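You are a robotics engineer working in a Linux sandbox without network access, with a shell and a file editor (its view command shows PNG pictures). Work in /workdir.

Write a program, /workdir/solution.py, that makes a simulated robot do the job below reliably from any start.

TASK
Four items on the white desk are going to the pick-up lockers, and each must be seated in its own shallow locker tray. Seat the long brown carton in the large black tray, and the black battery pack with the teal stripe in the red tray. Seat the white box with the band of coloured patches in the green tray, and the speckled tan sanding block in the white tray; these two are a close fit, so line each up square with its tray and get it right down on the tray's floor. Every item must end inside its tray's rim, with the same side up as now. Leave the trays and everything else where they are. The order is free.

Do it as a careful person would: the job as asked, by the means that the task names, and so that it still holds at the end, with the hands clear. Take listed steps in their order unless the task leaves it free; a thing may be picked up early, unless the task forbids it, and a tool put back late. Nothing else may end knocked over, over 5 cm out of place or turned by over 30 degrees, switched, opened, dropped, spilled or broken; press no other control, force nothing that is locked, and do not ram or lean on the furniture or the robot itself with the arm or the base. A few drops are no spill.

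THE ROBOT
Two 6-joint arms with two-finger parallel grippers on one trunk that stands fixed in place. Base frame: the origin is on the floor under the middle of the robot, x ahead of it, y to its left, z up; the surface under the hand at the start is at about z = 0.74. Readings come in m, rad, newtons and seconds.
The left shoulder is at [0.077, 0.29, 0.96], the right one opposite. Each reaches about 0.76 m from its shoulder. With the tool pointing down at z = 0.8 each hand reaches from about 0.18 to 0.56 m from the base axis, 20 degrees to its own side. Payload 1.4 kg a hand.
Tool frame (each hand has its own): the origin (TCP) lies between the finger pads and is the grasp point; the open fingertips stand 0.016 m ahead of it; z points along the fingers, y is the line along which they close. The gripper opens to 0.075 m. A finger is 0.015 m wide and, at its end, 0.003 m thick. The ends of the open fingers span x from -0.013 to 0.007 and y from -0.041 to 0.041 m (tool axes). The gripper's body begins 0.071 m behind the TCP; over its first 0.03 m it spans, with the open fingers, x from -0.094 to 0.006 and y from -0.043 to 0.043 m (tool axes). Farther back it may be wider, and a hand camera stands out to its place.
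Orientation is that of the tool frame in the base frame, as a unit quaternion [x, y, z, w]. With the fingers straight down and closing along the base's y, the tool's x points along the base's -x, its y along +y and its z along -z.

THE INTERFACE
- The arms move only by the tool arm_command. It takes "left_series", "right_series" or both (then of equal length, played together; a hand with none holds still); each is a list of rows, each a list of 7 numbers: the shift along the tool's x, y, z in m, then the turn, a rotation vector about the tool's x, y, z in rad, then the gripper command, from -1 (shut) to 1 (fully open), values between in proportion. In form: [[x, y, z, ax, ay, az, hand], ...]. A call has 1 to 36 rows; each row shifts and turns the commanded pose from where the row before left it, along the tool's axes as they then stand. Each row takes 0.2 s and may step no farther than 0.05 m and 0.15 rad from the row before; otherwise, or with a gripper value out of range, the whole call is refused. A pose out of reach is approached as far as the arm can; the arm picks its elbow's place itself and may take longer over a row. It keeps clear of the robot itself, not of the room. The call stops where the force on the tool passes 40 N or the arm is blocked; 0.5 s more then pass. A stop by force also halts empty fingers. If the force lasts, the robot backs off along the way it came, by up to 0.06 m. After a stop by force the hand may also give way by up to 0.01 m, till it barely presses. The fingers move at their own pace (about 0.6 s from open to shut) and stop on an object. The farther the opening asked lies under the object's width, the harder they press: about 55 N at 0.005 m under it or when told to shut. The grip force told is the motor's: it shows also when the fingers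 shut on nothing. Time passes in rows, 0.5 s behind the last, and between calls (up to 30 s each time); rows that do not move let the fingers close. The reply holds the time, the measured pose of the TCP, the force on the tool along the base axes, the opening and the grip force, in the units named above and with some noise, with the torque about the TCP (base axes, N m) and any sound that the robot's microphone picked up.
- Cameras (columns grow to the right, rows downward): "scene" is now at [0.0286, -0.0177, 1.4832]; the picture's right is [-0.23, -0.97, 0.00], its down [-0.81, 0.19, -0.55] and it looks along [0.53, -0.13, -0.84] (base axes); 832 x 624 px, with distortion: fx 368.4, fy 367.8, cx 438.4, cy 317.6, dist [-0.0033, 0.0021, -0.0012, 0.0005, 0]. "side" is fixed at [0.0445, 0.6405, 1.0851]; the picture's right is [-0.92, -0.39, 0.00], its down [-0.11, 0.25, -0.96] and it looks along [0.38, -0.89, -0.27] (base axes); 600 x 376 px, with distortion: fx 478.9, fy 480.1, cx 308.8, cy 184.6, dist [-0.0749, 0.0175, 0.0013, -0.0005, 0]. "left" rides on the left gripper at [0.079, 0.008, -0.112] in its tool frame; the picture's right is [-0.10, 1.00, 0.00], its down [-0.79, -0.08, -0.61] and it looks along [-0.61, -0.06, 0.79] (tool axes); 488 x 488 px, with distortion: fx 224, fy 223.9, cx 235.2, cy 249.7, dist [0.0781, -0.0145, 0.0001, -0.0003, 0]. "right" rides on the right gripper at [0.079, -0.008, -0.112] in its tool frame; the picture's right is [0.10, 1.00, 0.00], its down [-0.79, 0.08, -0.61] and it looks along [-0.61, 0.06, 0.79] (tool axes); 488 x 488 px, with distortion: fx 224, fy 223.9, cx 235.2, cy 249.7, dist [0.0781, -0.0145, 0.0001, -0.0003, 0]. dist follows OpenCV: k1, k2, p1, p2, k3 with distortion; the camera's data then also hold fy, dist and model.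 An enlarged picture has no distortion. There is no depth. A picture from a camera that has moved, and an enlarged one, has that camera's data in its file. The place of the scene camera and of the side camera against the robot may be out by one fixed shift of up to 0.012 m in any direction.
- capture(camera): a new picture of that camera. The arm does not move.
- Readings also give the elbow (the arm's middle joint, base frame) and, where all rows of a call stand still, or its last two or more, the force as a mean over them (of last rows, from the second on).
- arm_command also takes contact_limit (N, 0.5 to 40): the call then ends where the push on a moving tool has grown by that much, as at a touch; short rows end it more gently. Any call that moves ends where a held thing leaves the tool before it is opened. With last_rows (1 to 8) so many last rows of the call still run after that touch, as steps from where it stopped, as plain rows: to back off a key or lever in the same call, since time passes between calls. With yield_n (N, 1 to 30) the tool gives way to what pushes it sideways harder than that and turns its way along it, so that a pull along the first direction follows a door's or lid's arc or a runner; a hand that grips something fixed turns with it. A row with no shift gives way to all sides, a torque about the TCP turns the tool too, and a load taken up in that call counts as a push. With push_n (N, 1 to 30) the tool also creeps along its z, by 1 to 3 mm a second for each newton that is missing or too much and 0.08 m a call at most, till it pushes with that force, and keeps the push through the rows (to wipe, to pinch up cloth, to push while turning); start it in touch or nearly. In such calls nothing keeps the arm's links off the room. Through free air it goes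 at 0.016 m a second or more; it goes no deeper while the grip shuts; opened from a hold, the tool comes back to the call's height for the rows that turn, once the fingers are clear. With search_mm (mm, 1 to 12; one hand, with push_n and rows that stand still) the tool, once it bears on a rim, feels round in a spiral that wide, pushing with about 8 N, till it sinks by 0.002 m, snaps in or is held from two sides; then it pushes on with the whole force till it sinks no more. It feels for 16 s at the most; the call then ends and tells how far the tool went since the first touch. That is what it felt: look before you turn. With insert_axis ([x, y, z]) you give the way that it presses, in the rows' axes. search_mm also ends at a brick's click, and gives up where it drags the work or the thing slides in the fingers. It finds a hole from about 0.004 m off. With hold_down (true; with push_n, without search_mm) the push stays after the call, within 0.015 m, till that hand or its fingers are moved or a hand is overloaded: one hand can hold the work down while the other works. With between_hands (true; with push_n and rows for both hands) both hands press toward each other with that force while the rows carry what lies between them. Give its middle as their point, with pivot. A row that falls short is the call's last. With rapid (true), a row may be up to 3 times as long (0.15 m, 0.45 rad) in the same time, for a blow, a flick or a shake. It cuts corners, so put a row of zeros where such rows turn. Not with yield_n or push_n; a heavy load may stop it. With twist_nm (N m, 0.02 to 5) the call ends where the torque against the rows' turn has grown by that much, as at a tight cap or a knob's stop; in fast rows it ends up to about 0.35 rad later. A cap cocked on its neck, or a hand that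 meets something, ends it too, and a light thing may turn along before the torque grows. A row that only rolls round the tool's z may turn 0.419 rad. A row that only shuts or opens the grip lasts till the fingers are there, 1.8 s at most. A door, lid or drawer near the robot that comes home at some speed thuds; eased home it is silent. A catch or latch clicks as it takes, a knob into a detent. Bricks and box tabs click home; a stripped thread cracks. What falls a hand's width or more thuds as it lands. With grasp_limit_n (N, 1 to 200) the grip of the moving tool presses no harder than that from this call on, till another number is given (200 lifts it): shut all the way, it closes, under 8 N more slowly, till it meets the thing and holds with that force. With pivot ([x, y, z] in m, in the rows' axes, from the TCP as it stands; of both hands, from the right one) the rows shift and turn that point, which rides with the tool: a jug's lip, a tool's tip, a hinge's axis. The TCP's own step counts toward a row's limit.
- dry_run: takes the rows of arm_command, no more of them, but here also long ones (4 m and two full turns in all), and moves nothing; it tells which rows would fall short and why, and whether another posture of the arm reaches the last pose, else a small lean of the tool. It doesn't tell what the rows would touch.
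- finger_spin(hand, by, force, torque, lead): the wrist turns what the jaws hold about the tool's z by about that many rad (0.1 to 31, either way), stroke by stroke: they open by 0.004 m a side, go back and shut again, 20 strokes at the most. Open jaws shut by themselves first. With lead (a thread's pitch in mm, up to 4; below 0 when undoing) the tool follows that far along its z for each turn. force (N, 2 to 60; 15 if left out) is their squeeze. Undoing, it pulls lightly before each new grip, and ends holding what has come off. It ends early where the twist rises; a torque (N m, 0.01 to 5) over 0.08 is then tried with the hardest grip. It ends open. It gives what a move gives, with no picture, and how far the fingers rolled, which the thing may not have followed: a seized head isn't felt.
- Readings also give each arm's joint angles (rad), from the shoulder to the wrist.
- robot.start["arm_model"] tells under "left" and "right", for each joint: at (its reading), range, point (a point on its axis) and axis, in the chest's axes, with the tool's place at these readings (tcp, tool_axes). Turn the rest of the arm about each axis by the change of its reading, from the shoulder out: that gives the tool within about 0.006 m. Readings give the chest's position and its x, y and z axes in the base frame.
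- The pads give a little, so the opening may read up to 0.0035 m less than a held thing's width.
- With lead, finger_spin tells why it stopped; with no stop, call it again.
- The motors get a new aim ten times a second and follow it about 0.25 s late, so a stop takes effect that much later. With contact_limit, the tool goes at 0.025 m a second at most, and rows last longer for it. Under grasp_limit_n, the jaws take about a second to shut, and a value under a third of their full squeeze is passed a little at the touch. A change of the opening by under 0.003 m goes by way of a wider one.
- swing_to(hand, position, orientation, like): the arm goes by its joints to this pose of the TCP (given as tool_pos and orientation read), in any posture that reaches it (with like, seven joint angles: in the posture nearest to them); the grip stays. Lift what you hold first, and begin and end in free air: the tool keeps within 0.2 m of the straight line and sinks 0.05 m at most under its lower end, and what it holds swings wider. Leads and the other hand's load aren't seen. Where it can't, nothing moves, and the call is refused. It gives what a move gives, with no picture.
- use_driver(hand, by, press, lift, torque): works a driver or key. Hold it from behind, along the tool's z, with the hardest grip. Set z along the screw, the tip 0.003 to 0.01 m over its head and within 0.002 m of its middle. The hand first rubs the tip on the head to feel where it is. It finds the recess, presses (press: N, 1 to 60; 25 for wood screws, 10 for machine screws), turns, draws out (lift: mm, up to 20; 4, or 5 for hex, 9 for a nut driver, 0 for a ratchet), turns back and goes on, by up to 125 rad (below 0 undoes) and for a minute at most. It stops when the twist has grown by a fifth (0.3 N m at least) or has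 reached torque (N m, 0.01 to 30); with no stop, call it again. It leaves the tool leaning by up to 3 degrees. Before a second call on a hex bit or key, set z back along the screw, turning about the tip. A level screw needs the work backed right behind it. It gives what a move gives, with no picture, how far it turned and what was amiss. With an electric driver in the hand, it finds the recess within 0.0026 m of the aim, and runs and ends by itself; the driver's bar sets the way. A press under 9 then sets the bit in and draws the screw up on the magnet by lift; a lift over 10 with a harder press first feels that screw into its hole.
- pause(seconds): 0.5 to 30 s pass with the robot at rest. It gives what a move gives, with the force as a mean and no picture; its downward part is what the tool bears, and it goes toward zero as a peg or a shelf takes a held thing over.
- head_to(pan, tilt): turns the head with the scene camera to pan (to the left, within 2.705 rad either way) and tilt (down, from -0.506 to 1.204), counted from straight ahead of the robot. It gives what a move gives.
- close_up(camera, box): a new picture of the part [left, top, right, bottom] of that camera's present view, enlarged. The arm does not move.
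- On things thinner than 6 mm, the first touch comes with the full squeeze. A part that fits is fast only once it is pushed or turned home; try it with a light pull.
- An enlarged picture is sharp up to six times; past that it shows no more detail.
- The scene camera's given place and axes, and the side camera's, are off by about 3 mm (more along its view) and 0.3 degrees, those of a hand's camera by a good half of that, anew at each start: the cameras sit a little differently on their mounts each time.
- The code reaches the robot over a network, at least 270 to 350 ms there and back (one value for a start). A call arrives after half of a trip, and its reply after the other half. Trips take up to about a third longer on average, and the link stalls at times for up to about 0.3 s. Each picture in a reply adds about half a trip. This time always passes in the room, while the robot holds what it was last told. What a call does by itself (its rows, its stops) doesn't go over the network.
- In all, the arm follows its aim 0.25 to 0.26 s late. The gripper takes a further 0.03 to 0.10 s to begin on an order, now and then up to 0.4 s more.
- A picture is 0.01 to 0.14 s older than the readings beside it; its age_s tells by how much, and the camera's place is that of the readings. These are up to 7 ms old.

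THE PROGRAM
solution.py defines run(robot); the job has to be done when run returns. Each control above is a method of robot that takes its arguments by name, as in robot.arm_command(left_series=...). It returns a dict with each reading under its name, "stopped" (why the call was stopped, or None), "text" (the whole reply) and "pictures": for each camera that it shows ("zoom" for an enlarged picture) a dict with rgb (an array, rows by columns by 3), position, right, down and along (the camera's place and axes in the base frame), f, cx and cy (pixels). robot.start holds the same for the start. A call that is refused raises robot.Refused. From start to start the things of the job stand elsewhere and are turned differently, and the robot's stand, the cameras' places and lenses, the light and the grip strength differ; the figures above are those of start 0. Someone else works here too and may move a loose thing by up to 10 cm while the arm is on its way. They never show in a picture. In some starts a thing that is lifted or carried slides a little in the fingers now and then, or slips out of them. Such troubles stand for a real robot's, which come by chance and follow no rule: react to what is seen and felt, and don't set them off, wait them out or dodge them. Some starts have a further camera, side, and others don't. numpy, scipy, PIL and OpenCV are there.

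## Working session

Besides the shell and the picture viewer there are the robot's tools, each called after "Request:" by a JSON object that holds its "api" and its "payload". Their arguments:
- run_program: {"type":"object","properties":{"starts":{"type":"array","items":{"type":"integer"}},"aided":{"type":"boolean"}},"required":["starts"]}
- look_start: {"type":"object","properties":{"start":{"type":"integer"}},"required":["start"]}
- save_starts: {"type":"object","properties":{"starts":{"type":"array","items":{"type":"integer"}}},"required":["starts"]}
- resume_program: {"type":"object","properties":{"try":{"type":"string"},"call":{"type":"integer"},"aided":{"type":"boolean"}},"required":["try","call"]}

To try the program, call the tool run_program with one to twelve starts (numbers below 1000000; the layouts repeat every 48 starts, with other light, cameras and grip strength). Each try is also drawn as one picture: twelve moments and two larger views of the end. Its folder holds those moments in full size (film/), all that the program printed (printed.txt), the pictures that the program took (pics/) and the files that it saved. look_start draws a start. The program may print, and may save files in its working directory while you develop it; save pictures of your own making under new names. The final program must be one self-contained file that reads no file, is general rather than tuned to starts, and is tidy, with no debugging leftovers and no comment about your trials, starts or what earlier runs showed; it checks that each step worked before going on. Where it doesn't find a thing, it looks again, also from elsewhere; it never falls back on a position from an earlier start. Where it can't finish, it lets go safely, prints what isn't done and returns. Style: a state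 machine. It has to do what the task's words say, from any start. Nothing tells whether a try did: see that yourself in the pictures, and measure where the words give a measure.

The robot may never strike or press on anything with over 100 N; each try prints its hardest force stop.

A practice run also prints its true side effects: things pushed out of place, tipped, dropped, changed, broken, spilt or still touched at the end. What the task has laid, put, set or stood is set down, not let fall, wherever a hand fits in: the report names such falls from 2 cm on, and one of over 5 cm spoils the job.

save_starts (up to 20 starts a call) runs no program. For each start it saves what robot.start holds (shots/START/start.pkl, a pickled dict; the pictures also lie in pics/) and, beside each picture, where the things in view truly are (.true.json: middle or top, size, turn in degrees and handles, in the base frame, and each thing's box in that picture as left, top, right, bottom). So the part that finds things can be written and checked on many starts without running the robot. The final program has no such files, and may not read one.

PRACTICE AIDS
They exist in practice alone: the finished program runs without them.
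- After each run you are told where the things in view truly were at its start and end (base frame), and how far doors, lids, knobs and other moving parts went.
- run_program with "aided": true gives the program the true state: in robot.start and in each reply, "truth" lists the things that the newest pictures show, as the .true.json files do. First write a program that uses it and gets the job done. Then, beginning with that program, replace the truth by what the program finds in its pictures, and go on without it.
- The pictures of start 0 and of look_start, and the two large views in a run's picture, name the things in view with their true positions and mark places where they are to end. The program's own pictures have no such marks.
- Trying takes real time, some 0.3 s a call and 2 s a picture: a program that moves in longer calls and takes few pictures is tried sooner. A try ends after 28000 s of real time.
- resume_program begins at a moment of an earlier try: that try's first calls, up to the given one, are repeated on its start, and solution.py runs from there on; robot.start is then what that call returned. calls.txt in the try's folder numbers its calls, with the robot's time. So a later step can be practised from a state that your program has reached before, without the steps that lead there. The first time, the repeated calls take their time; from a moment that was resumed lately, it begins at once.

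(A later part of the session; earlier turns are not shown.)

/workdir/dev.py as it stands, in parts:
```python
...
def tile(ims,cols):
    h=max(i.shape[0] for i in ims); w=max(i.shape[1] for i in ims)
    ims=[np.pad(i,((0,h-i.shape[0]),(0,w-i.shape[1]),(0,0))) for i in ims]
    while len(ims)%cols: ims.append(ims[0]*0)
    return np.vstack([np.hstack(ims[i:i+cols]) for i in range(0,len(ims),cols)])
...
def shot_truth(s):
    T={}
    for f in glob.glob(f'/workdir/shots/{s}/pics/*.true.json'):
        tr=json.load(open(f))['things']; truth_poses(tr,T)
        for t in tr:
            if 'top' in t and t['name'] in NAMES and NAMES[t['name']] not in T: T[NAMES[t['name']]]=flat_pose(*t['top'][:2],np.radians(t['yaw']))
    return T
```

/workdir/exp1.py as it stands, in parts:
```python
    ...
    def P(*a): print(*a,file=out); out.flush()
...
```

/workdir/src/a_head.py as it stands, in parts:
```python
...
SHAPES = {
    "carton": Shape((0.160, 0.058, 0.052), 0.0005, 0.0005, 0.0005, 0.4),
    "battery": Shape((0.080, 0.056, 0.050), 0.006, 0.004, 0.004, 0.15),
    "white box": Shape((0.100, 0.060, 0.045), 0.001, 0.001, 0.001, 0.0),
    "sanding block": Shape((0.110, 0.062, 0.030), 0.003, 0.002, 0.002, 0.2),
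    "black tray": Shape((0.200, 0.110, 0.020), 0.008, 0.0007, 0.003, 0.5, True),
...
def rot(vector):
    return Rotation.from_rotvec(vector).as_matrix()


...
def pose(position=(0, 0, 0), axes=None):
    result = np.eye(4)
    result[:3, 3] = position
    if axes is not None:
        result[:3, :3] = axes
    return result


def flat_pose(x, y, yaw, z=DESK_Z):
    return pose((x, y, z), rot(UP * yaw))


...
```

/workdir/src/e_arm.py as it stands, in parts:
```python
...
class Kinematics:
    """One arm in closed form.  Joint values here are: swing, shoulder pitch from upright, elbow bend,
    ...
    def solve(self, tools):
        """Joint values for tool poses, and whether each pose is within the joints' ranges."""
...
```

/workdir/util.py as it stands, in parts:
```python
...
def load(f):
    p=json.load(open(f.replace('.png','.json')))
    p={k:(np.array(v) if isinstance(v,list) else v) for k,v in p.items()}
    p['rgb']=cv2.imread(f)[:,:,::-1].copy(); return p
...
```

```bash
cd /workdir && cat src/c_survey.py src/d_hand.py src/e_arm.py
```

```text
# ---------------------------------------------------------------- finding things from the head camera

class TopView:
    """A level square of the room, seen from above and turned by any angle."""
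    MIDDLE = np.array([0.52, -0.05])
    CELL = 0.002
    SIZE = 400

    def __init__(self, view, z):
        ticks = (np.arange(self.SIZE) - self.SIZE / 2) * self.CELL
        x, y = np.meshgrid(ticks + self.MIDDLE[0], ticks + self.MIDDLE[1])
        self.points = np.stack([x, y, np.full_like(x, z)], axis=-1)
        self.pixels = view.project(self.points)
        self.rgb = sample(cv2.GaussianBlur(view.rgb, (0, 0), 1.0), self.pixels)

    def turned(self, image, yaw):
        half = self.SIZE / 2
        matrix = cv2.getRotationMatrix2D((half, half), np.degrees(yaw), 1.0)
        return cv2.warpAffine(image, matrix, (self.SIZE, self.SIZE), borderMode=cv2.BORDER_REPLICATE)

    def place(self, column, row, yaw):
        cells = np.array([column - self.SIZE / 2, row - self.SIZE / 2, 0])
        return self.MIDDLE + (rot(UP * yaw) @ cells)[:2] * self.CELL


def find_desk_corner(view):
    """The desk's near left corner: a pale top with a dark floor in front of it and beside it."""
    top = TopView(view, DESK_Z)
    light = cv2.blur(top.rgb.min(axis=2), (3, 3))
    light = light / (light + 80)
    front = cv2.blur(np.roll(light, -3, 1) - np.roll(light, 3, 1), (1, 150), anchor=(0, 149))
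    left = cv2.blur(np.roll(light, 3, 0) - np.roll(light, -3, 0), (110, 1), anchor=(0, 0))
    floor = cv2.blur(light, (110, 15), anchor=(0, 0))
    inside = cv2.blur(light, (110, 80), anchor=(0, 79))
    score = np.sqrt(np.maximum(front, 0) * np.maximum(left, 0)) * np.maximum(inside - floor, 0)
    _, best, _, (column, row) = cv2.minMaxLoc(cv2.GaussianBlur(score, (0, 0), 2))
    return top.place(column, row, 0.0) if best > 0.02 else None


class OutlineFinder:
    """Searches the whole desk for the outline and colour of a thing that stands flat on it."""
    YAWS = np.radians(np.arange(-90, 90, 4.0))
    KERNEL = np.array([[0.25, -0.25, -0.5, 0, 0.5, 0.25, -0.25]], np.float32)

    def __init__(self, view, allowed):
        self.view, self.allowed = view, allowed
        self.levels = {}

    def level(self, z):
        """The top view at this height and, for each yaw, its edges across x and across y."""
        if z not in self.levels:
            top, edges = TopView(self.view, z), []
            for yaw in self.YAWS:
                image = top.turned(top.rgb, yaw)
                slopes = (cv2.filter2D(cv2.blur(image, (1, 7)), -1, self.KERNEL),
                          cv2.filter2D(cv2.blur(image, (7, 1)), -1, self.KERNEL.T))
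                sizes = [cv2.transform(np.abs(slope), np.full((1, 3), 1 / 3)) for slope in slopes]
                edges.append([(255 * size / (size + 4)).astype(np.uint8) for size in sizes])
            self.levels[z] = top, edges
        return self.levels[z]

    def candidates(self, name, count, taken):
        size = SHAPES[name].size
        (foot, foot_edges), (top, top_edges) = self.level(DESK_Z), self.level(DESK_Z + size[2])
        colour = sample(self.view.colour(name) * (taken == 0), top.pixels)
        allowed = self.allowed(top.points).astype(np.float32)
        halves = [int(round(side / 2 / top.CELL)) for side in size[:2]]
        cells = np.arange(top.SIZE) - top.SIZE / 2
        ranked = []
        for yaw, upper, lower in zip(self.YAWS, top_edges, foot_edges):
            eye = rot(-UP * yaw)[:2, :2] @ (self.view.camera[:2, 3] - top.MIDDLE) / top.CELL
            total, length = 0, 0
            for axis in (0, 1):
                span = 2 * halves[1 - axis] - 7
                lines = [cv2.blur(edges[axis].astype(np.float32), (1, span) if axis == 0 else (span, 1))
                         for edges in (upper, lower)]
                for sign in (-1, 1):
                    faces_eye = np.expand_dims(sign * (eye[axis] - cells) > halves[axis] + 40, axis)
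                    upper_line, lower_line = (np.roll(line, -sign * halves[axis], 1 - axis) for line in lines)
                    total = total + upper_line + lower_line * faces_eye
                    length = length + faces_eye.astype(np.float32) + 1
            fill = cv2.blur(top.turned(colour, yaw), (2 * halves[0] - 3, 2 * halves[1] - 3))
            score = total / length * np.minimum(1, 1.3 * fill) * top.turned(allowed, yaw)
            for _ in range(3):
                _, best, _, (column, row) = cv2.minMaxLoc(score)
                ranked.append((best, *top.place(column, row, yaw), yaw))
                cv2.circle(score, (column, row), 8, 0, -1)
        chosen = []
        for _, x, y, yaw in sorted(ranked, reverse=True):
            if all(np.hypot(x - cx, y - cy) > 0.008 or abs(fold(yaw - cyaw)) > 0.2 for cx, cy, cyaw in chosen):
                chosen.append((x, y, yaw))
        return [flat_pose(*candidate) for candidate in chosen[:count]]


def corners_of(name, frame):
    length, width, height = SHAPES[name].size
    return apply(frame, np.array(list(itertools.product((-0.5, 0.5), (-0.5, 0.5), (0, 1)))) * (length, width, height))


def fill_hull(mask, pixels):
    cv2.fillConvexPoly(mask, cv2.convexHull(np.rint(np.clip(pixels, -5000, 5000)).astype(np.int32)), 1)


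def level_spread(shift, turn_degrees):
    return spread((shift, shift, 1e-6), (1e-4, 1e-4, turn_degrees))


def settle_on_edges(view, camera, name, frame, deviation, occluders):
    """The best pose of one thing near the given one, and how well it fits."""
    guess = Guess(seek_thing(view, camera, name, frame, deviation, occluders), 2 * deviation, frame)
    fit_edges(view, Guess(camera, FIXED), {name: guess}, occluders)
    return guess.pose, match(view, camera, name, guess.pose, occluders)


# ---------------------------------------------------------------- the gripper's shape (tool axes)

FULL_OPENING = 0.075
FINGER_SECTIONS = ((0.016, -0.010, 0.003), (0.006, -0.021, 0.005), (-0.008, -0.036, 0.010),
                   (-0.024, -0.053, 0.020), (-0.036, -0.066, 0.032), (-0.066, -0.094, 0.034))
"""Cuts across a finger: their z, the x of the slanted back edge, and the finger's thickness."""
FINGER_FRONT = 0.007


def finger_outline(opening, side):
    return np.array([[(x, side * (opening / 2 + y), z) for x in (back, FINGER_FRONT) for y in (0, thickness)]
                     for z, back, thickness in FINGER_SECTIONS])


def hide_gripper(view, tool, opening):
    """Marks the part of a hand camera's view that the gripper covers."""
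    body = list(itertools.product((-0.094, 0.014), (-0.055, 0.055), (-0.062, -0.10)))
    fill_hull(view.hidden, view.project(apply(tool, body)))
    for side in (-1, 1):
        sections = view.project(apply(tool, finger_outline(opening, side)))
        for first, second in zip(sections, sections[1:]):
            fill_hull(view.hidden, np.vstack([first, second]))
    margin = 2 * int(view.focal * 0.02) + 1
    view.hidden = cv2.dilate(view.hidden, np.ones((margin, margin), np.uint8))


# ---------------------------------------------------------------- kinematics

class Kinematics:
    """One arm in closed form.  Joint values here are: swing, shoulder pitch from upright, elbow bend,
    wrist pitch, wrist side angle and tool roll."""
    SHOULDER_OUT = 0.02
    UPPER_ARM = 0.264
    FOREARM = np.hypot(0.245, 0.06)
    FOREARM_RISE = np.arctan2(0.06, 0.245)
    WRIST = 0.074
    WRIST_IN_TOOL = np.array([-0.044, 0.0, -0.1664])
    LOW = np.array([-1.6, -1.50, 0.035, -1.536, -1.5, -2.059])
    HIGH = np.array([1.6, 2.03, 3.0, 1.536, 1.5, 2.059])

    def __init__(self, base):
        self.base = np.asarray(base, float)

    def solve(self, tools):
        """Joint values for tool poses, and whether each pose is within the joints' ranges."""
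        x, z = tools[..., :3, 0], tools[..., :3, 2]
        wrist = tools[..., :3, 3] + tools[..., :3, :3] @ self.WRIST_IN_TOOL - self.base
        swing = np.arctan2(wrist[..., 1], wrist[..., 0])
        outward = np.stack([np.cos(swing), np.sin(swing), 0 * swing], axis=-1)
        sideways = np.cross(UP, outward)
        pitch = np.arctan2(-z[..., 2], np.sum(z * outward, axis=-1))
        side = np.arcsin(np.clip(np.sum(z * sideways, axis=-1), -1, 1))
        under = -np.sin(pitch)[..., None] * outward - np.cos(pitch)[..., None] * UP
        roll = np.arctan2(np.sum(np.cross(under, x) * z, axis=-1), np.sum(under * x, axis=-1))
        out = np.hypot(wrist[..., 0], wrist[..., 1]) - self.SHOULDER_OUT - self.WRIST * np.cos(pitch)
        up = wrist[..., 2] + self.WRIST * np.sin(pitch)
        cosine = (out ** 2 + up ** 2 - self.UPPER_ARM ** 2 - self.FOREARM ** 2) / (2 * self.UPPER_ARM * self.FOREARM)
        bend = np.arccos(np.clip(cosine, -1, 1))
        shoulder = np.arctan2(out, up) - np.arctan2(self.FOREARM * np.sin(bend),
                                                    self.UPPER_ARM + self.FOREARM * np.cos(bend))
        elbow = bend + self.FOREARM_RISE
        joints = np.stack([swing, shoulder, elbow, pitch - shoulder - elbow + np.pi / 2, side, roll], axis=-1)
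        return joints, (cosine < 1) & np.all((joints > self.LOW) & (joints < self.HIGH), axis=-1)

    def links(self, joints):
        """The elbow's place, and the frames (x ahead, y to the left) of the forearm and the wrist."""
        swing, shoulder, elbow, wrist = np.moveaxis(joints[..., :4], -1, 0)

        def axes(pitch):
            angles = np.stack([swing, pitch], axis=-1)
            return Rotation.from_euler("ZY", angles.reshape(-1, 2)).as_matrix().reshape(swing.shape + (3, 3))

        elbow_at = self.base + axes(0 * swing)[..., 0] * self.SHOULDER_OUT + axes(shoulder)[..., 2] * self.UPPER_ARM
        forearm = axes(shoulder + elbow - np.pi / 2)
        wrist_at = elbow_at + forearm @ (self.FOREARM * np.array([np.cos(self.FOREARM_RISE), 0,
                                                                   np.sin(self.FOREARM_RISE)]))
        return elbow_at, wrist_at, axes(shoulder + elbow + wrist - np.pi / 2)

    def tool(self, joints):
        _, wrist_at, wrist = self.links(joints)
        axes = wrist @ rot(UP * joints[4]) @ rot([0, np.pi / 2, 0]) @ rot(UP * joints[5])
        return pose(wrist_at + wrist[:, 0] * self.WRIST - axes @ self.WRIST_IN_TOOL, axes)


def between(start, end, shift=0.04, turn=0.13):
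    """Poses from start (left out) to end, in steps no longer than given."""
    step = offset(end, start)
    count = max(1, int(np.ceil(max(np.linalg.norm(step[:3]) / shift, np.linalg.norm(step[3:]) / turn))))
    return [nudged(start, step * k / count) for k in range(1, count + 1)]


def read_tool(reply, side):
    return pose(reply[side + "_tool_pos"], Rotation.from_quat(reply[side + "_orientation"]).as_matrix())
```

```bash
cd /workdir && cat dev.py exp1.py t1.py tab.py; cat t5.py
```

```text
import glob, pickle, time, json, os
for f in sorted(glob.glob('/workdir/src/[a-y]_*.py')): exec(compile(open(f).read(),f,'exec'))
np.set_printoptions(precision=4,suppress=True,linewidth=200)
NAMES={'small carton':'carton','battery pack':'battery','box of colour swatches':'white box','sanding block':'sanding block','scrap tray':'black tray','reject tray':'red tray','pass tray':'green tray','bearing tray':'white tray'}
def truth_poses(tr,T=None):
    T={} if T is None else T
    for t in tr or []:
        if t['name'] in NAMES and 'centre' in t:
            n=NAMES[t['name']]; T[n]=flat_pose(*t['centre'][:2],np.radians(t['yaw']+(90 if n=='battery' else 0)),t['centre'][2]-SHAPES[n].size[2]/2 if t['foot_top_z'][0]>0.7415 else 0.74)
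    return T
def draw(view,camera,things,scale=1,col=(0,255,255),img=None):
    im=cv2.resize(view.rgb[:,:,::-1].astype('uint8'),None,fx=scale,fy=scale,interpolation=cv2.INTER_CUBIC) if img is None else img
    if img is None and view.hidden.any():
        cs,_=cv2.findContours(cv2.resize(view.hidden,None,fx=scale,fy=scale,interpolation=0),cv2.RETR_LIST,cv2.CHAIN_APPROX_SIMPLE); cv2.drawContours(im,cs,-1,(255,100,0),1)
    for n,f in things.items():
        P=Pieces(view,camera,{n:f},things)
        for p,t in zip(P.pixels,P.tangent):
            a,b=[tuple(np.rint(((p+s*t*0.4+0.5)*scale-0.5)*16).astype(int).tolist()) for s in(-1,1)]
            cv2.line(im,a,b,col,1,cv2.LINE_AA,4)
    return im
def tile(ims,cols):
    h=max(i.shape[0] for i in ims); w=max(i.shape[1] for i in ims)
    ims=[np.pad(i,((0,h-i.shape[0]),(0,w-i.shape[1]),(0,0))) for i in ims]
    while len(ims)%cols: ims.append(ims[0]*0)
    return np.vstack([np.hstack(ims[i:i+cols]) for i in range(0,len(ims),cols)])
def perr(a,b):
    return np.r_[(a[:3,3]-b[:3,3])*1000,np.degrees(fold(yaw_of(a)-yaw_of(b)))].round(1)
def shot_truth(s):
    T={}
    for f in glob.glob(f'/workdir/shots/{s}/pics/*.true.json'):
        tr=json.load(open(f))['things']; truth_poses(tr,T)
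        for t in tr:
            if 'top' in t and t['name'] in NAMES and NAMES[t['name']] not in T: T[NAMES[t['name']]]=flat_pose(*t['top'][:2],np.radians(t['yaw']))
    return T
import pickle
np.set_printoptions(precision=2,suppress=True,linewidth=200)
def run(robot):
    out=open('out.txt','w'); log=[]
    def P(*a): print(*a,file=out); out.flush()
    K={h:Kinematics((0.0601,0.3*s,0.96)) for h,s in(('left',1),('right',-1))}
    cmd={h:read_tool(robot.start,h) for h in K}; st={'r':robot.start}
    def send(h,poses,grip=1,**kw):
        rows=[]
        for p in poses:
            d=inverse(cmd[h])@p; rows.append([float(v) for v in np.r_[d[:3,3],rotvec(d[:3,:3]),grip]]); cmd[h]=p
        st['r']=robot.arm_command(**{h+'_series':rows},**kw)
    def rep(h,tag):
        r=st['r']; m=read_tool(r,h); e=offset(m,cmd[h])
        P(tag,round(r['t'],1),'mm',e[:3]*1000,'dq',np.degrees(K[h].solve(m)[0]-K[h].solve(cmd[h])[0]),r[h+'_wrist_force'],r['stopped'] or '')
    def jmove(h,q1):
        q0=K[h].solve(cmd[h])[0]; ps=[]; last=cmd[h]
        for k in np.linspace(0,1,7)[1:]:
            p=K[h].tool(q0+(q1-q0)*k); ps+=between(last,p); last=p
        send(h,ps)
    def pic(h,tag):
        r=robot.close_up(camera=h,box=[44,0,444,340]); log.append(dict(tag=tag,cam=h,pic=r['pictures']['zoom'],truth=r.get('truth'),read={k:v for k,v in st['r'].items() if k not in('pictures','text','truth')}))
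    def toolR(yaw,tilt=0): return rot([0,0,np.radians(yaw)])@rot([0,-np.radians(tilt),0])@np.diag([-1.,1,-1])
    for h in K:
        q=K[h].solve(cmd[h])[0]; park=np.array([q[0],-0.9,2.12,1.13,0,0]); jmove(h,park); rep(h,'fold'); P(st['r']['text'][-200:] if 0 else [k for k in st['r'] if 'short' in k])
        park[0]=0; jmove(h,park); rep(h,'park')
    robot.head_to(pan=0,tilt=1.02); r=robot.capture(camera='scene'); log.append(dict(tag='full',pic=r['pictures']['scene']))
    h='left'
    jmove(h,K[h].solve(pose([0.40,0.1,0.92],toolR(0)))[0])
    for tgt in (pose([0.40,0.1,0.92],toolR(0)),pose([0.48,0.07,0.85],toolR(0)),pose([0.37,0.1,0.85],toolR(0)),pose([0.58,0.05,0.86],toolR(-20,30)),pose([0.37,0.1,0.85],toolR(0))):
        send(h,between(cmd[h],tgt)); rep(h,'move')
        for i in range(4):
            st['r']=robot.pause(seconds=0.5); rep(h,'  wait')
            if i in(0,3): pic(h,'w%d'%i)
    for ax in (0,1,2):
        for d in (2,2,2,2,-2,-2,-2,-2):
            send(h,[shifted(cmd[h],np.eye(3)[ax]*d/1000)]); rep(h,f'step {ax} {d}')
        pic(h,'step')
    send(h,between(cmd[h],pose([0.37,0.1,0.85],toolR(0))))
    send(h,between(cmd[h],pose([0.60,0.1,0.88],toolR(0)))); rep(h,'far'); P([ (k,v) for k,v in st['r'].items() if not k.startswith(('left_','right_','truth','text','chest'))])
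    send(h,between(cmd[h],pose([0.40,0.1,0.88],toolR(0)))); rep(h,'back'); P([ (k,v) for k,v in st['r'].items() if not k.startswith(('left_','right_','truth','text','chest'))])
    pickle.dump(log,open('log.pkl','wb'))
from dev import *
for s in (0,3,5,7,10,13):
    L=pickle.load(open(f'runs/004_start{s}/log.pkl','rb')); T=shot_truth(s)
    v=View(L[1]['pic']); t0=time.time(); c=find_desk_corner(v); print('start',s,c)
    F=OutlineFinder(v,lambda p:(p[...,0]>c[0])&(p[...,0]<c[0]+0.48)&(p[...,1]<c[1])&(p[...,1]>c[1]-0.5))
    taken=np.zeros_like(v.hidden); found={}
    for n in ('green tray','red tray','black tray','carton','battery','sanding block','white tray','white box'):
        out=[]
        for k in F.candidates(n,5,taken):
            p,m=settle_on_edges(v,v.camera,n,k,level_spread(.004,2),found)
            out.append((m,perr(p,T[n]) if n in T else np.zeros(4),p))
        b=max(out,key=lambda o:o[0].score); found[n]=b[2]; fill_hull(taken,v.project(corners_of(n,b[2])))
        print('  ',n.ljust(14),b[1],' | '.join(f"{m.edges:.2f} {m.colour:.2f} {'*' if np.abs(e-b[1]).max()<1 else ' '}" for m,e,p in out))
    print(time.time()-t0)
import json,glob,pickle,sys,os
for s in sorted(int(x) for x in os.listdir('shots')):
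    T={}
    for f in glob.glob(f'shots/{s}/pics/*.true.json'):
        for t in json.load(open(f))['things']:
            if 'centre' in t: T[t['name']]=t
    d=pickle.load(open(f'shots/{s}/start.pkl','rb'))
    print(s,list(d['pictures']),d['left_tool_pos'],d['right_tool_pos'],d['chest position'],d['head pan, tilt'],d['pictures']['scene']['position'],d['pictures']['scene']['f'],d['pictures']['left']['f'])
    for n in ['small carton','scrap tray','battery pack','reject tray','box of colour swatches','pass tray','sanding block','bearing tray']:
        t=T.pop(n,None)
        print('    ',n.ljust(24),t and (t['centre'],t['size'],t['yaw']))
    print('    ',[(n,t['centre']) for n,t in T.items()])
from dev import *
d=pickle.load(open('shots/3/start.pkl','rb'))
L=pickle.load(open('runs/005_start3/log.pkl','rb')); T=shot_truth(3); T['red tray']=flat_pose(0.673,-0.016,np.radians(133))
p=d['pictures']['left']; mount=inverse(read_tool(d,'left'))@View(p).camera
cv2.imwrite('v/a.png',L[0]['pic']['rgb'][:,:,::-1])
for l in L[1:]:
    v=View(l['pic']); tool=v.camera@inverse(mount); hide_gripper(v,tool,0.075); best=None
    for a in (0,-4,4,-8):
        c0=nudged(tool,np.r_[0,0,0,0,np.radians(a),0])@mount
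        cam=seek_camera(v,c0,spread(.008,2.5),T,{}); cam=seek_camera(v,cam,spread(.004,1.2),T,{})
        g=Guess(cam,spread(.02,6),v.camera); G={n:Guess(p,level_spread(.0004,.3)) for n,p in T.items()}
        fit_edges(v,g,G,{}); T2={n:k.pose for n,k in G.items()}
        ms=[match(v,g.pose,n,p,T2) for n,p in T2.items()]; tot=sum(m.edges*m.count for m in ms)/sum(m.count for m in ms)
        if best is None or tot>best[0]: best=(tot,g.pose)
    e=offset(best[1]@inverse(mount),tool)
    print(l['tag'],tool[:3,3],(e[:3]*1000).round(1),np.degrees(e[3:]).round(1),round(best[0],2),(offset(tool,read_tool(l['read'],'left'))[:3]*1000).round(1))
```

```bash
cd /workdir && python -c "
from dev import *
L=pickle.load(open('runs/004_start7/log.pkl','rb'))
print([ (l.get('tag'),l.get('cam')) for l in L])
ims=[L[1]['pic']['rgb'][:,:,::-1]]
cv2.imwrite('v/a.png',ims[0])
cv2.imwrite('v/b.png',tile([l['pic']['rgb'][:,:,::-1] for l in L[3:9]],3))
"; python tab.py | cut -c1-130 | grep -v '^     \[' | head -190 | awk 'NR%9!=1{ $1=$1; printf "%s | ", $0} NR%9==1{printf "\n%s: ", $1}' | sed -e 's/small carton/C/g; s/scrap tray/Bk/g; s/battery pack/Bat/g; s/reject tray/R/g; s/box of colour swatches/W/g; s/pass tray/G/g; s/sanding block/S/g; s/bearing tray/Wt/g' | sed -E 's/, 0\.7[0-9]+\], \[[^]]*\]//g' | cut -c1-260
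```

```text
[('full', 'scene'), ('desk', 'zoom'), ('deskL', 'zoom'), ('left', 'zoom'), ('left', 'zoom'), ('left', 'zoom'), ('left', 'zoom'), ('left', 'zoom'), ('left', 'zoom'), ('left', 'zoom'), ('right', 'zoom'), ('right', 'zoom'), ('right', 'zoom'), ('right', 'zoom'), ('right', 'zoom'), ('right', 'zoom'), ('right', 'zoom')]

0: C ([0.398, -0.114, 172.0) | Bk ([0.372, -0.279, -177.0) | Bat ([0.627, 0.047, -83.0) | R ([0.575, -0.229, 163.0) | W ([0.46, -0.005, 0.0) | G ([0.32, -0.005, 0.0) | S ([0.497, 0.089, -19.0) | Wt ([0.32, 0.095, 0.0) | 
1: C ([0.423, -0.088, -173.0) | Bk ([0.539, -0.211, 175.0) | Bat ([0.691, 0.04, -82.0) | R ([0.57, -0.07, -90.0) | W ([0.562, 0.065, -172.0) | G ([0.37, 0.045, 0.0) | S ([0.522, 0.166, 174.0) | Wt ([0.37, 0.145, 0.0) | 
2: C ([0.418, -0.067, -15.0) | Bk ([0.435, -0.225, -2.0) | Bat ([0.694, 0.029, -47.0) | R None | W ([0.559, 0.005, -90.0) | G ([0.37, 0.045, 0.0) | S ([0.582, 0.131, 8.0) | Wt ([0.357, 0.153, 178.0) | 
3: C ([0.413, -0.04, -1.0) | Bk ([0.42, -0.16, 0.0) | Bat ([0.552, 0.007, 179.0) | R None | W ([0.51, 0.095, 0.0) | G ([0.348, 0.074, 85.0) | S ([0.576, 0.206, -6.0) | Wt ([0.366, 0.196, 175.0) | 
4: C ([0.406, -0.128, -151.0) | Bk ([0.42, -0.26, 0.0) | Bat ([0.64, 0.01, -90.0) | R ([0.616, -0.124, 112.0) | W ([0.51, -0.005, 0.0) | G ([0.37, -0.005, 0.0) | S ([0.604, 0.107, -23.0) | Wt ([0.37, 0.115, 9.0) | 
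5: C ([0.421, -0.146, 4.0) | Bk ([0.489, -0.267, -175.0) | Bat ([0.737, -0.089, -33.0) | R ([0.602, -0.132, -161.0) | W ([0.614, -0.003, 174.0) | G ([0.42, -0.005, 0.0) | S ([0.645, 0.084, -3.0) | Wt ([0.396, 0.097, 4.0) | 
6: C ([0.383, -0.13, 171.0) | Bk ([0.451, -0.256, -175.0) | Bat ([0.583, 0.067, 88.0) | R ([0.601, -0.071, -162.0) | W ([0.46, -0.005, 0.0) | G ([0.32, -0.005, 0.0) | S ([0.479, 0.102, -81.0) | Wt ([0.32, 0.095, 0.0) | 
7: C ([0.421, -0.103, -180.0) | Bk ([0.471, -0.251, -178.0) | Bat ([0.675, -0.126, -2.0) | R ([0.57, -0.12, -90.0) | W ([0.474, 0.0, 89.0) | G ([0.37, -0.005, 0.0) | S ([0.651, 0.103, -142.0) | Wt ([0.353, 0.096, -177.0) | 
8: C ([0.486, -0.108, -2.0) | Bk ([0.392, -0.268, 159.0) | Bat ([0.645, 0.076, 41.0) | R ([0.662, -0.178, -8.0) | W ([0.531, 0.0, 88.0) | G ([0.37, -0.005, 0.0) | S ([0.52, 0.1, 0.0) | Wt ([0.356, 0.096, -3.0) | 
9: C ([0.404, -0.07, -169.0) | Bk ([0.42, -0.21, 0.0) | Bat ([0.678, 0.07, -59.0) | R None | W ([0.519, 0.038, -1.0) | G ([0.37, 0.045, 0.0) | S ([0.541, 0.145, 33.0) | Wt ([0.37, 0.145, 0.0) | 
10: C ([0.404, -0.139, 172.0) | Bk ([0.42, -0.26, 0.0) | Bat ([0.699, 0.044, -113.0) | R ([0.629, -0.227, -10.0) | W ([0.572, -0.064, 175.0) | G ([0.387, -0.021, -34.0) | S ([0.57, 0.089, -80.0) | Wt ([0.389, 0.106, 178.0) | 
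11: C ([0.468, -0.067, -15.0) | Bk ([0.458, -0.23, -166.0) | Bat ([0.697, 0.035, -144.0) | R ([0.629, -0.137, 84.0) | W ([0.56, 0.045, 0.0) | G ([0.42, 0.045, 0.0) | S ([0.618, 0.159, -23.0) | Wt ([0.42, 0.145, 0.0) | 
12: C ([0.426, -0.056, 1.0) | Bk ([0.42, -0.21, 0.0) | Bat ([0.637, 0.138, -177.0) | R ([0.662, -0.092, -168.0) | W ([0.509, 0.065, -10.0) | G ([0.37, 0.045, 0.0) | S ([0.52, 0.15, 0.0) | Wt ([0.37, 0.145, 0.0) | 
13: C ([0.326, -0.053, -177.0) | Bk ([0.346, -0.231, 23.0) | Bat ([0.599, -0.025, 155.0) | R ([0.557, -0.13, 176.0) | W ([0.48, 0.054, 21.0) | G ([0.32, 0.045, 0.0) | S ([0.548, 0.165, -16.0) | Wt ([0.32, 0.145, 0.0) | 
14: C ([0.391, -0.107, -3.0) | Bk ([0.45, -0.233, 3.0) | Bat ([0.668, 0.058, -97.0) | R ([0.657, -0.06, -56.0) | W ([0.512, 0.061, -3.0) | G ([0.37, 0.045, 0.0) | S ([0.618, 0.159, -19.0) | Wt ([0.37, 0.145, 0.0) | 
15: C ([0.344, -0.14, -37.0) | Bk ([0.344, -0.289, -5.0) | Bat ([0.593, 0.078, -81.0) | R None | W ([0.46, -0.005, 0.0) | G ([0.32, -0.005, 0.0) | S ([0.456, 0.104, -159.0) | Wt ([0.32, 0.095, 0.0) | 
16: C ([0.388, -0.062, -12.0) | Bk ([0.418, -0.228, -167.0) | Bat ([0.693, 0.025, -147.0) | R None | W ([0.51, 0.045, 0.0) | G ([0.37, 0.045, 0.0) | S ([0.507, 0.155, -58.0) | Wt ([0.37, 0.145, 0.0) | 
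17: C ([0.417, -0.142, 165.0) | Bk ([0.42, -0.26, 0.0) | Bat ([0.673, 0.09, -110.0) | R ([0.597, -0.187, -86.0) | W ([0.528, -0.002, -16.0) | G ([0.354, -0.012, -7.0) | S ([0.52, 0.1, 0.0) | Wt ([0.387, 0.105, -174.0) | 
18: C ([0.381, -0.131, -170.0) | Bk ([0.36, -0.281, -13.0) | Bat ([0.591, 0.068, 6.0) | R ([0.61, -0.136, 168.0) | W ([0.47, -0.015, -52.0) | G ([0.305, -0.01, -171.0) | S ([0.484, 0.113, 20.0) | Wt ([0.338, 0.1, 7.0) | 
19: C ([0.376, -0.151, -176.0) | Bk ([0.41, -0.278, 16.0) | Bat ([0.685, -0.058, -117.0) | R ([0.61, -0.197, 14.0) | W ([0.495, -0.038, 170.0) | G ([0.365, -0.015, -3.0) | S ([0.617, 0.11, -91.0) | Wt ([0.37, 0.095, 0.0) | 
```

View /workdir/v/a.png

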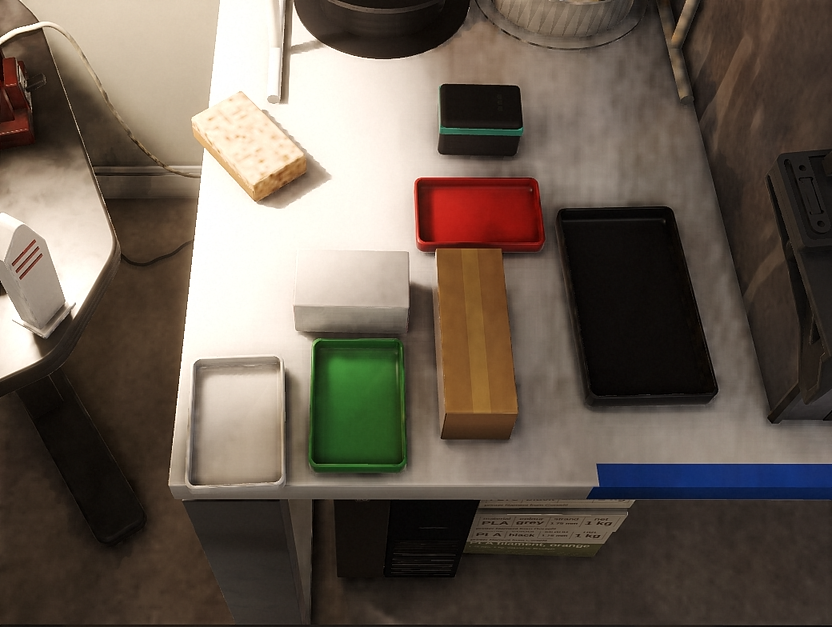

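View /workdir/v/b.png

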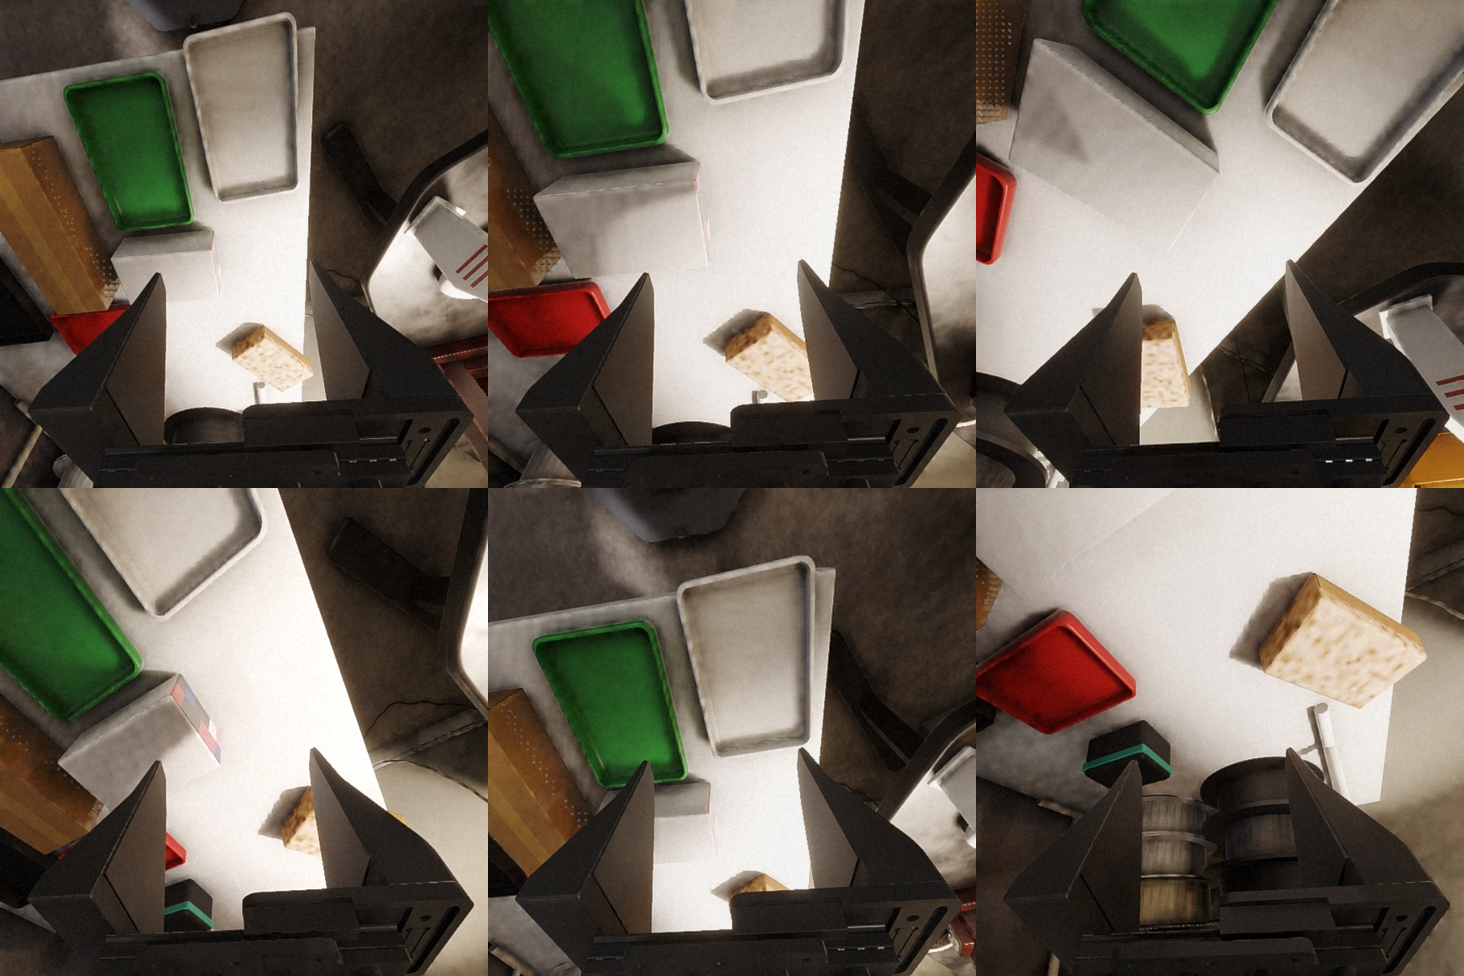

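```bash
cd /workdir && cat > r1.py <<'EOF'
from dev import *
K={h:Kinematics((0.0601,0.3*s,0.96)) for h,s in(('left',1),('right',-1))}
def R(ax,deg): return pose(axes=rot(np.eye(3)[ax]*np.radians(deg)))
R0=pose(axes=np.diag([-1.,1,-1]))
def margin(k,tools):
    x,z=tools[...,:3,0],tools[...,:3,2]
    q,ok=k.solve(tools)
    wrist = tools[..., :3, 3] + tools[..., :3, :3] @ k.WRIST_IN_TOOL - k.base
    sw=q[...,0]; outw=np.stack([np.cos(sw),np.sin(sw),0*sw],-1)
    pitch=np.arctan2(-z[...,2],np.sum(z*outw,-1))
    out=np.hypot(wrist[...,0],wrist[...,1])-0.02-0.074*np.cos(pitch); up=wrist[...,2]+0.074*np.sin(pitch)
    m=k.UPPER_ARM+k.FOREARM-np.hypot(out,up)
    lim=np.all((q[...,3:]>k.LOW[3:]+0.08)&(q[...,3:]<k.HIGH[3:]-0.08),-1)
    return np.where(lim,m,-1)
TH=np.arange(-35,56,5)
def best(n,P,psi,phi,offmax):
    L,W,H=SHAPES[n].size; res=(-1,)
    G=[];I=[]
    for th in TH:
        for off in (-offmax,0,offmax):
            for ps in {-psi,0,psi}:
                for ph in {-phi,0,phi}:
                    for fl in (0,180):
                        G.append(P@R(2,fl)@pose((off,0,max(H-0.016,0.028)))@R(2,ps)@R(0,ph)@R(1,-th)@R0); I.append((th,off,ps,ph))
    G=np.array(G)
    for h in K:
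        m=margin(K[h],G); i=m.argmax()
        if m[i]>res[0]: res=(m[i],h[0],I[i][0])
    return f'{res[0]*1000:4.0f}{res[1]}{res[2]:+3d}'
for s in range(20):
    T=shot_truth(s)
    if s==3: T['red tray']=flat_pose(0.673,-0.016,np.radians(133))
    o=f'{s:2d} '
    for n in ('battery','sanding block','white box'):
        om=SHAPES[n].size[0]/2-0.018
        o+=n[:3]+' '+' '.join(best(n,T[n],ps,ph,om) for ps,ph in(((0,0),(14,0),(0,15),(12,12)) if n!='white box' else ((0,0),)))+' | '
    if 'red tray' in T: o+='red '+' '.join(best('battery',T['red tray'],ps,ph,om) for ps,ph,om in((0,0,.022),(0,0,.032),(8,8,.03)))
    print(o)
EOF
python r1.py
```

```text
 0 bat   80l+55   97l+55  105l+55  108l+55 | san  257l+55  258l+55  262l+55  261l+55 | whi  196r+55 | red  190r+55  198r+55  214r+55
 1 bat   20l+55   37l+55   44l+55   47l+55 | san  259l+55  262l+55  267l+55  266l+55 | whi  148l+55 | red   36r+55   36r+55   89r+55
 2 bat    8r+55   15r+55   21r+55   18r+55 | san  172l+55  187l+55  194l+55  195l+55 | whi   43l+55 | red   51r+55   59r+55   76r+55
 3 bat   50r+55   88r+55   95r+55  113r+55 | san  219l+55  219l+55  222l+55  223l+55 | whi  224l+55 | red   29l+55   38l+55   48l+55
 4 bat   60l+55   74l+55   81l+55   83l+55 | san  167l+55  167l+55  169l+55  171l+55 | whi  164r+55 | red    3l+55   11l+55   30l+55
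 5 bat  -25r+55   -2r+55    6r+55   13r+55 | san  111l+55  119l+55  125l+55  122l+55 | whi   91l+55 | red  162r+55  172r+55  172r+55
 6 bat  142l+55  154l+55  160l+55  159l+55 | san  165l+55  207l+55  212l+55  233l+55 | whi  196r+55 | red  142r+55  152r+55  152r+55
 7 bat  -64r+55  -16r+55  -12r+50   15r+55 | san   29r+55   53l+55   59l+55   77l+55 | whi  131r+55 | red   36r+55   36r+55   90r+55
 8 bat   80l+55   95l+55  102l+55  104l+55 | san  222l+55  236l+55  243l+55  243l+55 | whi   78r+55 | red  104r+55  113r+55  123r+55
 9 bat   10r+55   25l+55   32l+55   46l+55 | san  145l+55  182l+55  188l+55  205l+55 | whi  182l+55 | red   74r+55   84r+55   93r+55
10 bat   41l+55   41l+55   42l+55   45l+55 | san   77l+55  118l+55  124l+55  143l+55 | whi  146r+55 | red  147r+55  156r+55  164r+55
11 bat   11l+55   28l+55   36l+55   39l+55 | san  166l+55  168l+55  173l+55  172l+55 | whi  154l+55 | red   -3r+55   -4r+55   50r+55
12 bat  -23l+55   25l+55   29l+50   56l+55 | san  248l+55  258l+55  264l+55  261l+55 | whi  222l+55 | red   91r+55  101r+55  102r+55
13 bat   81r+55  104r+55  111r+55  118r+55 | san  238l+55  238l+55  238l+55  242l+55 | whi  178r+55 | red  188r+55  196r+55  210r+55
14 bat   69l+55   75l+55   80l+55   78l+55 | san  168l+55  168l+55  171l+55  172l+55 | whi  206l+55 | red   15l+55   23l+55   37l+55
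15 bat  122l+55  140l+55  147l+55  151l+55 | san  216l+55  251l+55  258l+55  273l+55 | whi  196r+55 | red    0r+25    1r+25   48r+40
16 bat    7l+55   26l+55   33l+55   37l+55 | san  214l+55  242l+55  249l+55  260l+55 | whi  192l+55 | red   78r+55   88r+55   88r+55
17 bat   82l+55   82l+55   82l+55   86l+55 | san  222l+55  236l+55  243l+55  243l+55 | whi  173l+55 | red   -7r+40   -6r+45   50r+55
18 bat   38l+55   79l+55   85l+55  105l+55 | san  208l+55  240l+55  247l+55  260l+55 | whi  215l+55 | red  131r+55  138r+55  157r+55
19 bat    9l+55   21r+55   28r+55   40r+55 | san  -15l+55   33l+55   37l+40   63l+55 | whi  173r+55 | red  170r+55  180r+55  180r+55
```

```bash
cd /workdir && python t1.py 2>&1 | cut -c1-120; python - <<'EOF'
from dev import *
ims=[]
for s in (13,3,10,5):
    L=pickle.load(open(f'runs/004_start{s}/log.pkl','rb')); ims.append(L[1]['pic']['rgb'][:,:,::-1])
cv2.imwrite('v/a.png',tile(ims,2))
EOF
```

```text
start 0 [0.238 0.152]
   green tray     [-7.1 -2.3  0.   0.4] 0.60 1.00 * | 0.58 1.00 * | 0.46 0.86   | 0.60 1.00 * | 0.35 0.80  
   red tray       [-4.7 -4.3  0.  -0.1] 0.65 1.00 * | 0.64 1.00 * | 0.55 1.00   | 0.60 1.00   | 0.63 1.00 *
   black tray     [-7.2 -5.6  0.  -0.6] 0.39 1.00 * | 0.28 0.86   | 0.38 1.00   | 0.28 0.90   | 0.38 1.00  
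   carton         [-7.  -3.4  0.   0.2] 0.75 1.00 * | 0.75 1.00 * | 0.50 1.00   | 0.75 1.00 * | 0.30 0.97  
   battery        [-5.5 -2.7 -0.  -0.5] 0.73 1.00 * | 0.74 1.00 * | 0.73 1.00 * | 0.45 0.58   | 0.38 0.97  
   sanding block  [-6.  -2.4 -0.   0.1] 0.62 1.00 * | 0.41 1.00   | 0.43 0.86   | 0.32 0.94   | 0.35 0.91  
   white tray     [-7.3 -1.5  0.   0.3] 0.65 1.00 * | 0.65 1.00 * | 0.51 0.98   | 0.64 1.00 * | 0.44 1.00  
   white box      [-6.2 -2.6 -0.   0.2] 0.75 1.00 * | 0.34 0.92   | 0.48 0.90   | 0.31 0.97   | 0.34 1.00  
3.0193593502044678
start 3 [0.284 0.252]
   green tray     [-5.4 -1.5  0.  -0.8] 0.61 1.00 * | 0.61 1.00 * | 0.61 1.00 * | 0.42 0.86   | 0.42 0.86  
   red tray       [-5.3 -4.2 -0.  -0.7] 0.60 1.00 * | 0.60 1.00 * | 0.41 0.97   | 0.31 0.94   | 0.60 1.00 *
   black tray     [-7.4 -2.3  0.  -0.5] 0.53 1.00 * | 0.39 0.86   | 0.31 0.78   | 0.52 1.00 * | 0.27 0.67  
   carton         [-6.5 -2.1  0.  -0.2] 0.73 1.00 * | 0.34 0.60   | 0.43 0.86   | 0.73 1.00 * | 0.22 0.85  
   battery        [-6.7 -3.3 -0.  -0.3] 0.61 1.00 * | 0.60 1.00 * | 0.61 1.00 * | 0.34 0.72   | 0.28 0.82  
   sanding block  [-4.3 -3.  -0.  -0.6] 0.62 1.00 * | 0.61 1.00 * | 0.50 0.96   | 0.30 0.99   | 0.42 0.86  
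   white tray     [-4.7 -1.5 -0.  -1.3] 0.63 0.99 * | 0.49 0.99   | 0.59 0.99   | 0.62 0.99 * | 0.57 0.99  
   white box      [-5.1 -2.7 -0.   0.1] 0.67 1.00 * | 0.39 0.88   | 0.45 1.00   | 0.67 1.00 * | 0.67 1.00 *
3.0829696655273438
start 5 [0.332 0.152]
   green tray     [-5.8 -0.6 -0.   0.2] 0.59 1.00 * | 0.42 0.86   | 0.59 1.00 * | 0.59 1.00 * | 0.58 1.00 *
   red tray       [-6.5 -1.5 -0.   0.6] 0.58 1.00 * | 0.58 1.00 * | 0.57 1.00 * | 0.45 1.00   | 0.44 0.86  
   black tray     [-6.3 -0.8 -0.  -0.7] 0.46 1.00 * | 0.40 1.00   | 0.30 0.82   | 0.21 0.78   | 0.27 0.82  
   carton         [-6.4 -0.3 -0.  -0.5] 0.70 1.00 * | 0.51 1.00   | 0.70 1.00 * | 0.45 0.83   | 0.29 1.00  
   battery        [-8.6 -2.1 -0.   3.6] 0.57 1.00   | 0.58 1.00 * | 0.55 1.00   | 0.46 0.75   | 0.41 0.86  
   sanding block  [-8.5 -2.3 -0.   0.1] 0.61 1.00 * | 0.41 0.78   | 0.61 1.00 * | 0.34 0.76   | 0.29 0.90  
   white tray     [-5.8 -1.  -0.  -0.4] 0.71 1.00 * | 0.70 1.00 * | 0.68 1.00 * | 0.40 1.00   | 0.34 1.00  
   white box      [-6.9 -1.4 -0.   0.8] 0.70 1.00 * | 0.34 1.00   | 0.71 1.00 * | 0.70 1.00 * | 0.48 0.83  
3.02866268157959
start 7 [0.304 0.154]
   green tray     [14.4  1.6 -0.  -0.5] 0.66 1.00 * | 0.65 1.00 * | 0.65 1.00 * | 0.44 0.86   | 0.66 1.00 *
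   red tray       [16.4 -0.   0.  -0.7] 0.51 1.00 * | 0.51 1.00   | 0.40 0.87   | 0.52 1.00 * | 0.51 1.00  
   black tray     [15.1 -1.7  0.  -1. ] 0.50 1.00 * | 0.43 1.00   | 0.31 0.71   | 0.27 0.72   | 0.26 0.70  
   carton         [14.   0.5  0.  -0.1] 0.70 1.00 * | 0.37 1.00   | 0.39 1.00   | 0.70 1.00 * | 0.37 0.71  
   battery        [16.6 -0.5 -0.  -0.1] 0.59 1.00 * | 0.58 1.00 * | 0.55 1.00   | 0.38 1.00   | 0.31 1.00  
   sanding block  [16.6  2.1 -0.   0.3] 0.69 1.00 * | 0.52 1.00   | 0.69 1.00 * | 0.69 1.00 * | 0.51 1.00  
   white tray     [14.   2.  -0.  -0.4] 0.65 0.99 * | 0.66 0.99 * | 0.65 0.99 * | 0.38 0.99   | 0.39 0.99  
   white box      [15.1  0.8 -0.  -0.7] 0.67 1.00 * | 0.36 0.77   | 0.50 0.97   | 0.32 0.77   | 0.29 1.00  
3.290031671524048
start 10 [0.29 0.16]
   green tray     [ 1.5  4.   0.  -0.2] 0.58 1.00 * | 0.59 1.00 * | 0.58 1.00 * | 0.52 1.00   | 0.23 0.91  
   red tray       [6.1 2.3 0.  0.4] 0.57 1.00 * | 0.57 1.00 * | 0.57 1.00 * | 0.47 0.89   | 0.44 1.00  
   black tray     [-8.1 -0.1 -0.  -0.1] 0.45 1.00   | 0.45 1.00 * | 0.36 0.86   | 0.20 0.76   | 0.28 0.68  
   carton         [0.5 3.2 0.  0.6] 0.66 1.00 * | 0.49 1.00   | 0.42 0.86   | 0.66 1.00 * | 0.66 1.00 *
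   battery        [ 5.   6.  -0.   0.4] 0.68 0.97 * | 0.67 0.97 * | 0.67 0.97 * | 0.32 0.90   | 0.36 0.79  
   sanding block  [1.7 6.8 0.  1.1] 0.65 0.98 * | 0.45 0.98   | 0.64 0.98 * | 0.35 0.99   | 0.39 0.97  
   white tray     [-0.6  6.7  0.   0.5] 0.64 1.00 * | 0.65 1.00 * | 0.64 1.00 * | 0.47 1.00   | 0.44 1.00  
   white box      [3.3 4.1 0.  0.2] 0.71 1.00 * | 0.38 1.00   | 0.23 0.85   | 0.28 1.00   | 0.70 1.00 *
3.0815515518188477
start 13 [0.384 0.198]
   green tray     [63.6 -4.8 -0.   1. ] 0.15 0.44   | 0.19 0.51 * | 0.13 0.36   | 0.19 0.42   | 0.12 0.36  
   red tray       [-0.4 -5.6 -0.   0.1] 0.57 1.00 * | 0.58 1.00 * | 0.57 1.00 * | 0.57 1.00 * | 0.57 1.00 *
   black tray     [468.5 240.9   0.   68. ] 0.20 0.74   | 0.18 0.77   | 0.22 0.84 * | 0.18 0.72   | 0.21 0.85  
   carton         [55.6 -3.1 -0.  -0.5] 0.19 0.36   | 0.37 0.70 * | 0.22 0.35   | 0.20 0.42   | 0.24 0.35  
   battery        [-4.  -5.9  0.   0.9] 0.58 1.00 * | 0.57 1.00   | 0.55 1.00   | 0.27 1.00   | 0.29 0.92  
   sanding block  [-2.  -6.5 -0.   0.2] 0.67 1.00 * | 0.67 1.00 * | 0.35 0.98   | 0.31 0.98   | 0.48 1.00  
   white tray     [113.7   5.4  -0.    0.4] 0.29 1.00 * | 0.26 1.00   | 0.26 1.00   | 0.17 1.00   | 0.17 1.00  
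   white box      [-1.  -6.1 -0.  -0.3] 0.61 1.00 * | 0.37 0.98   | 0.61 1.00 * | 0.61 1.00 * | 0.35 1.00  
3.188997745513916
```

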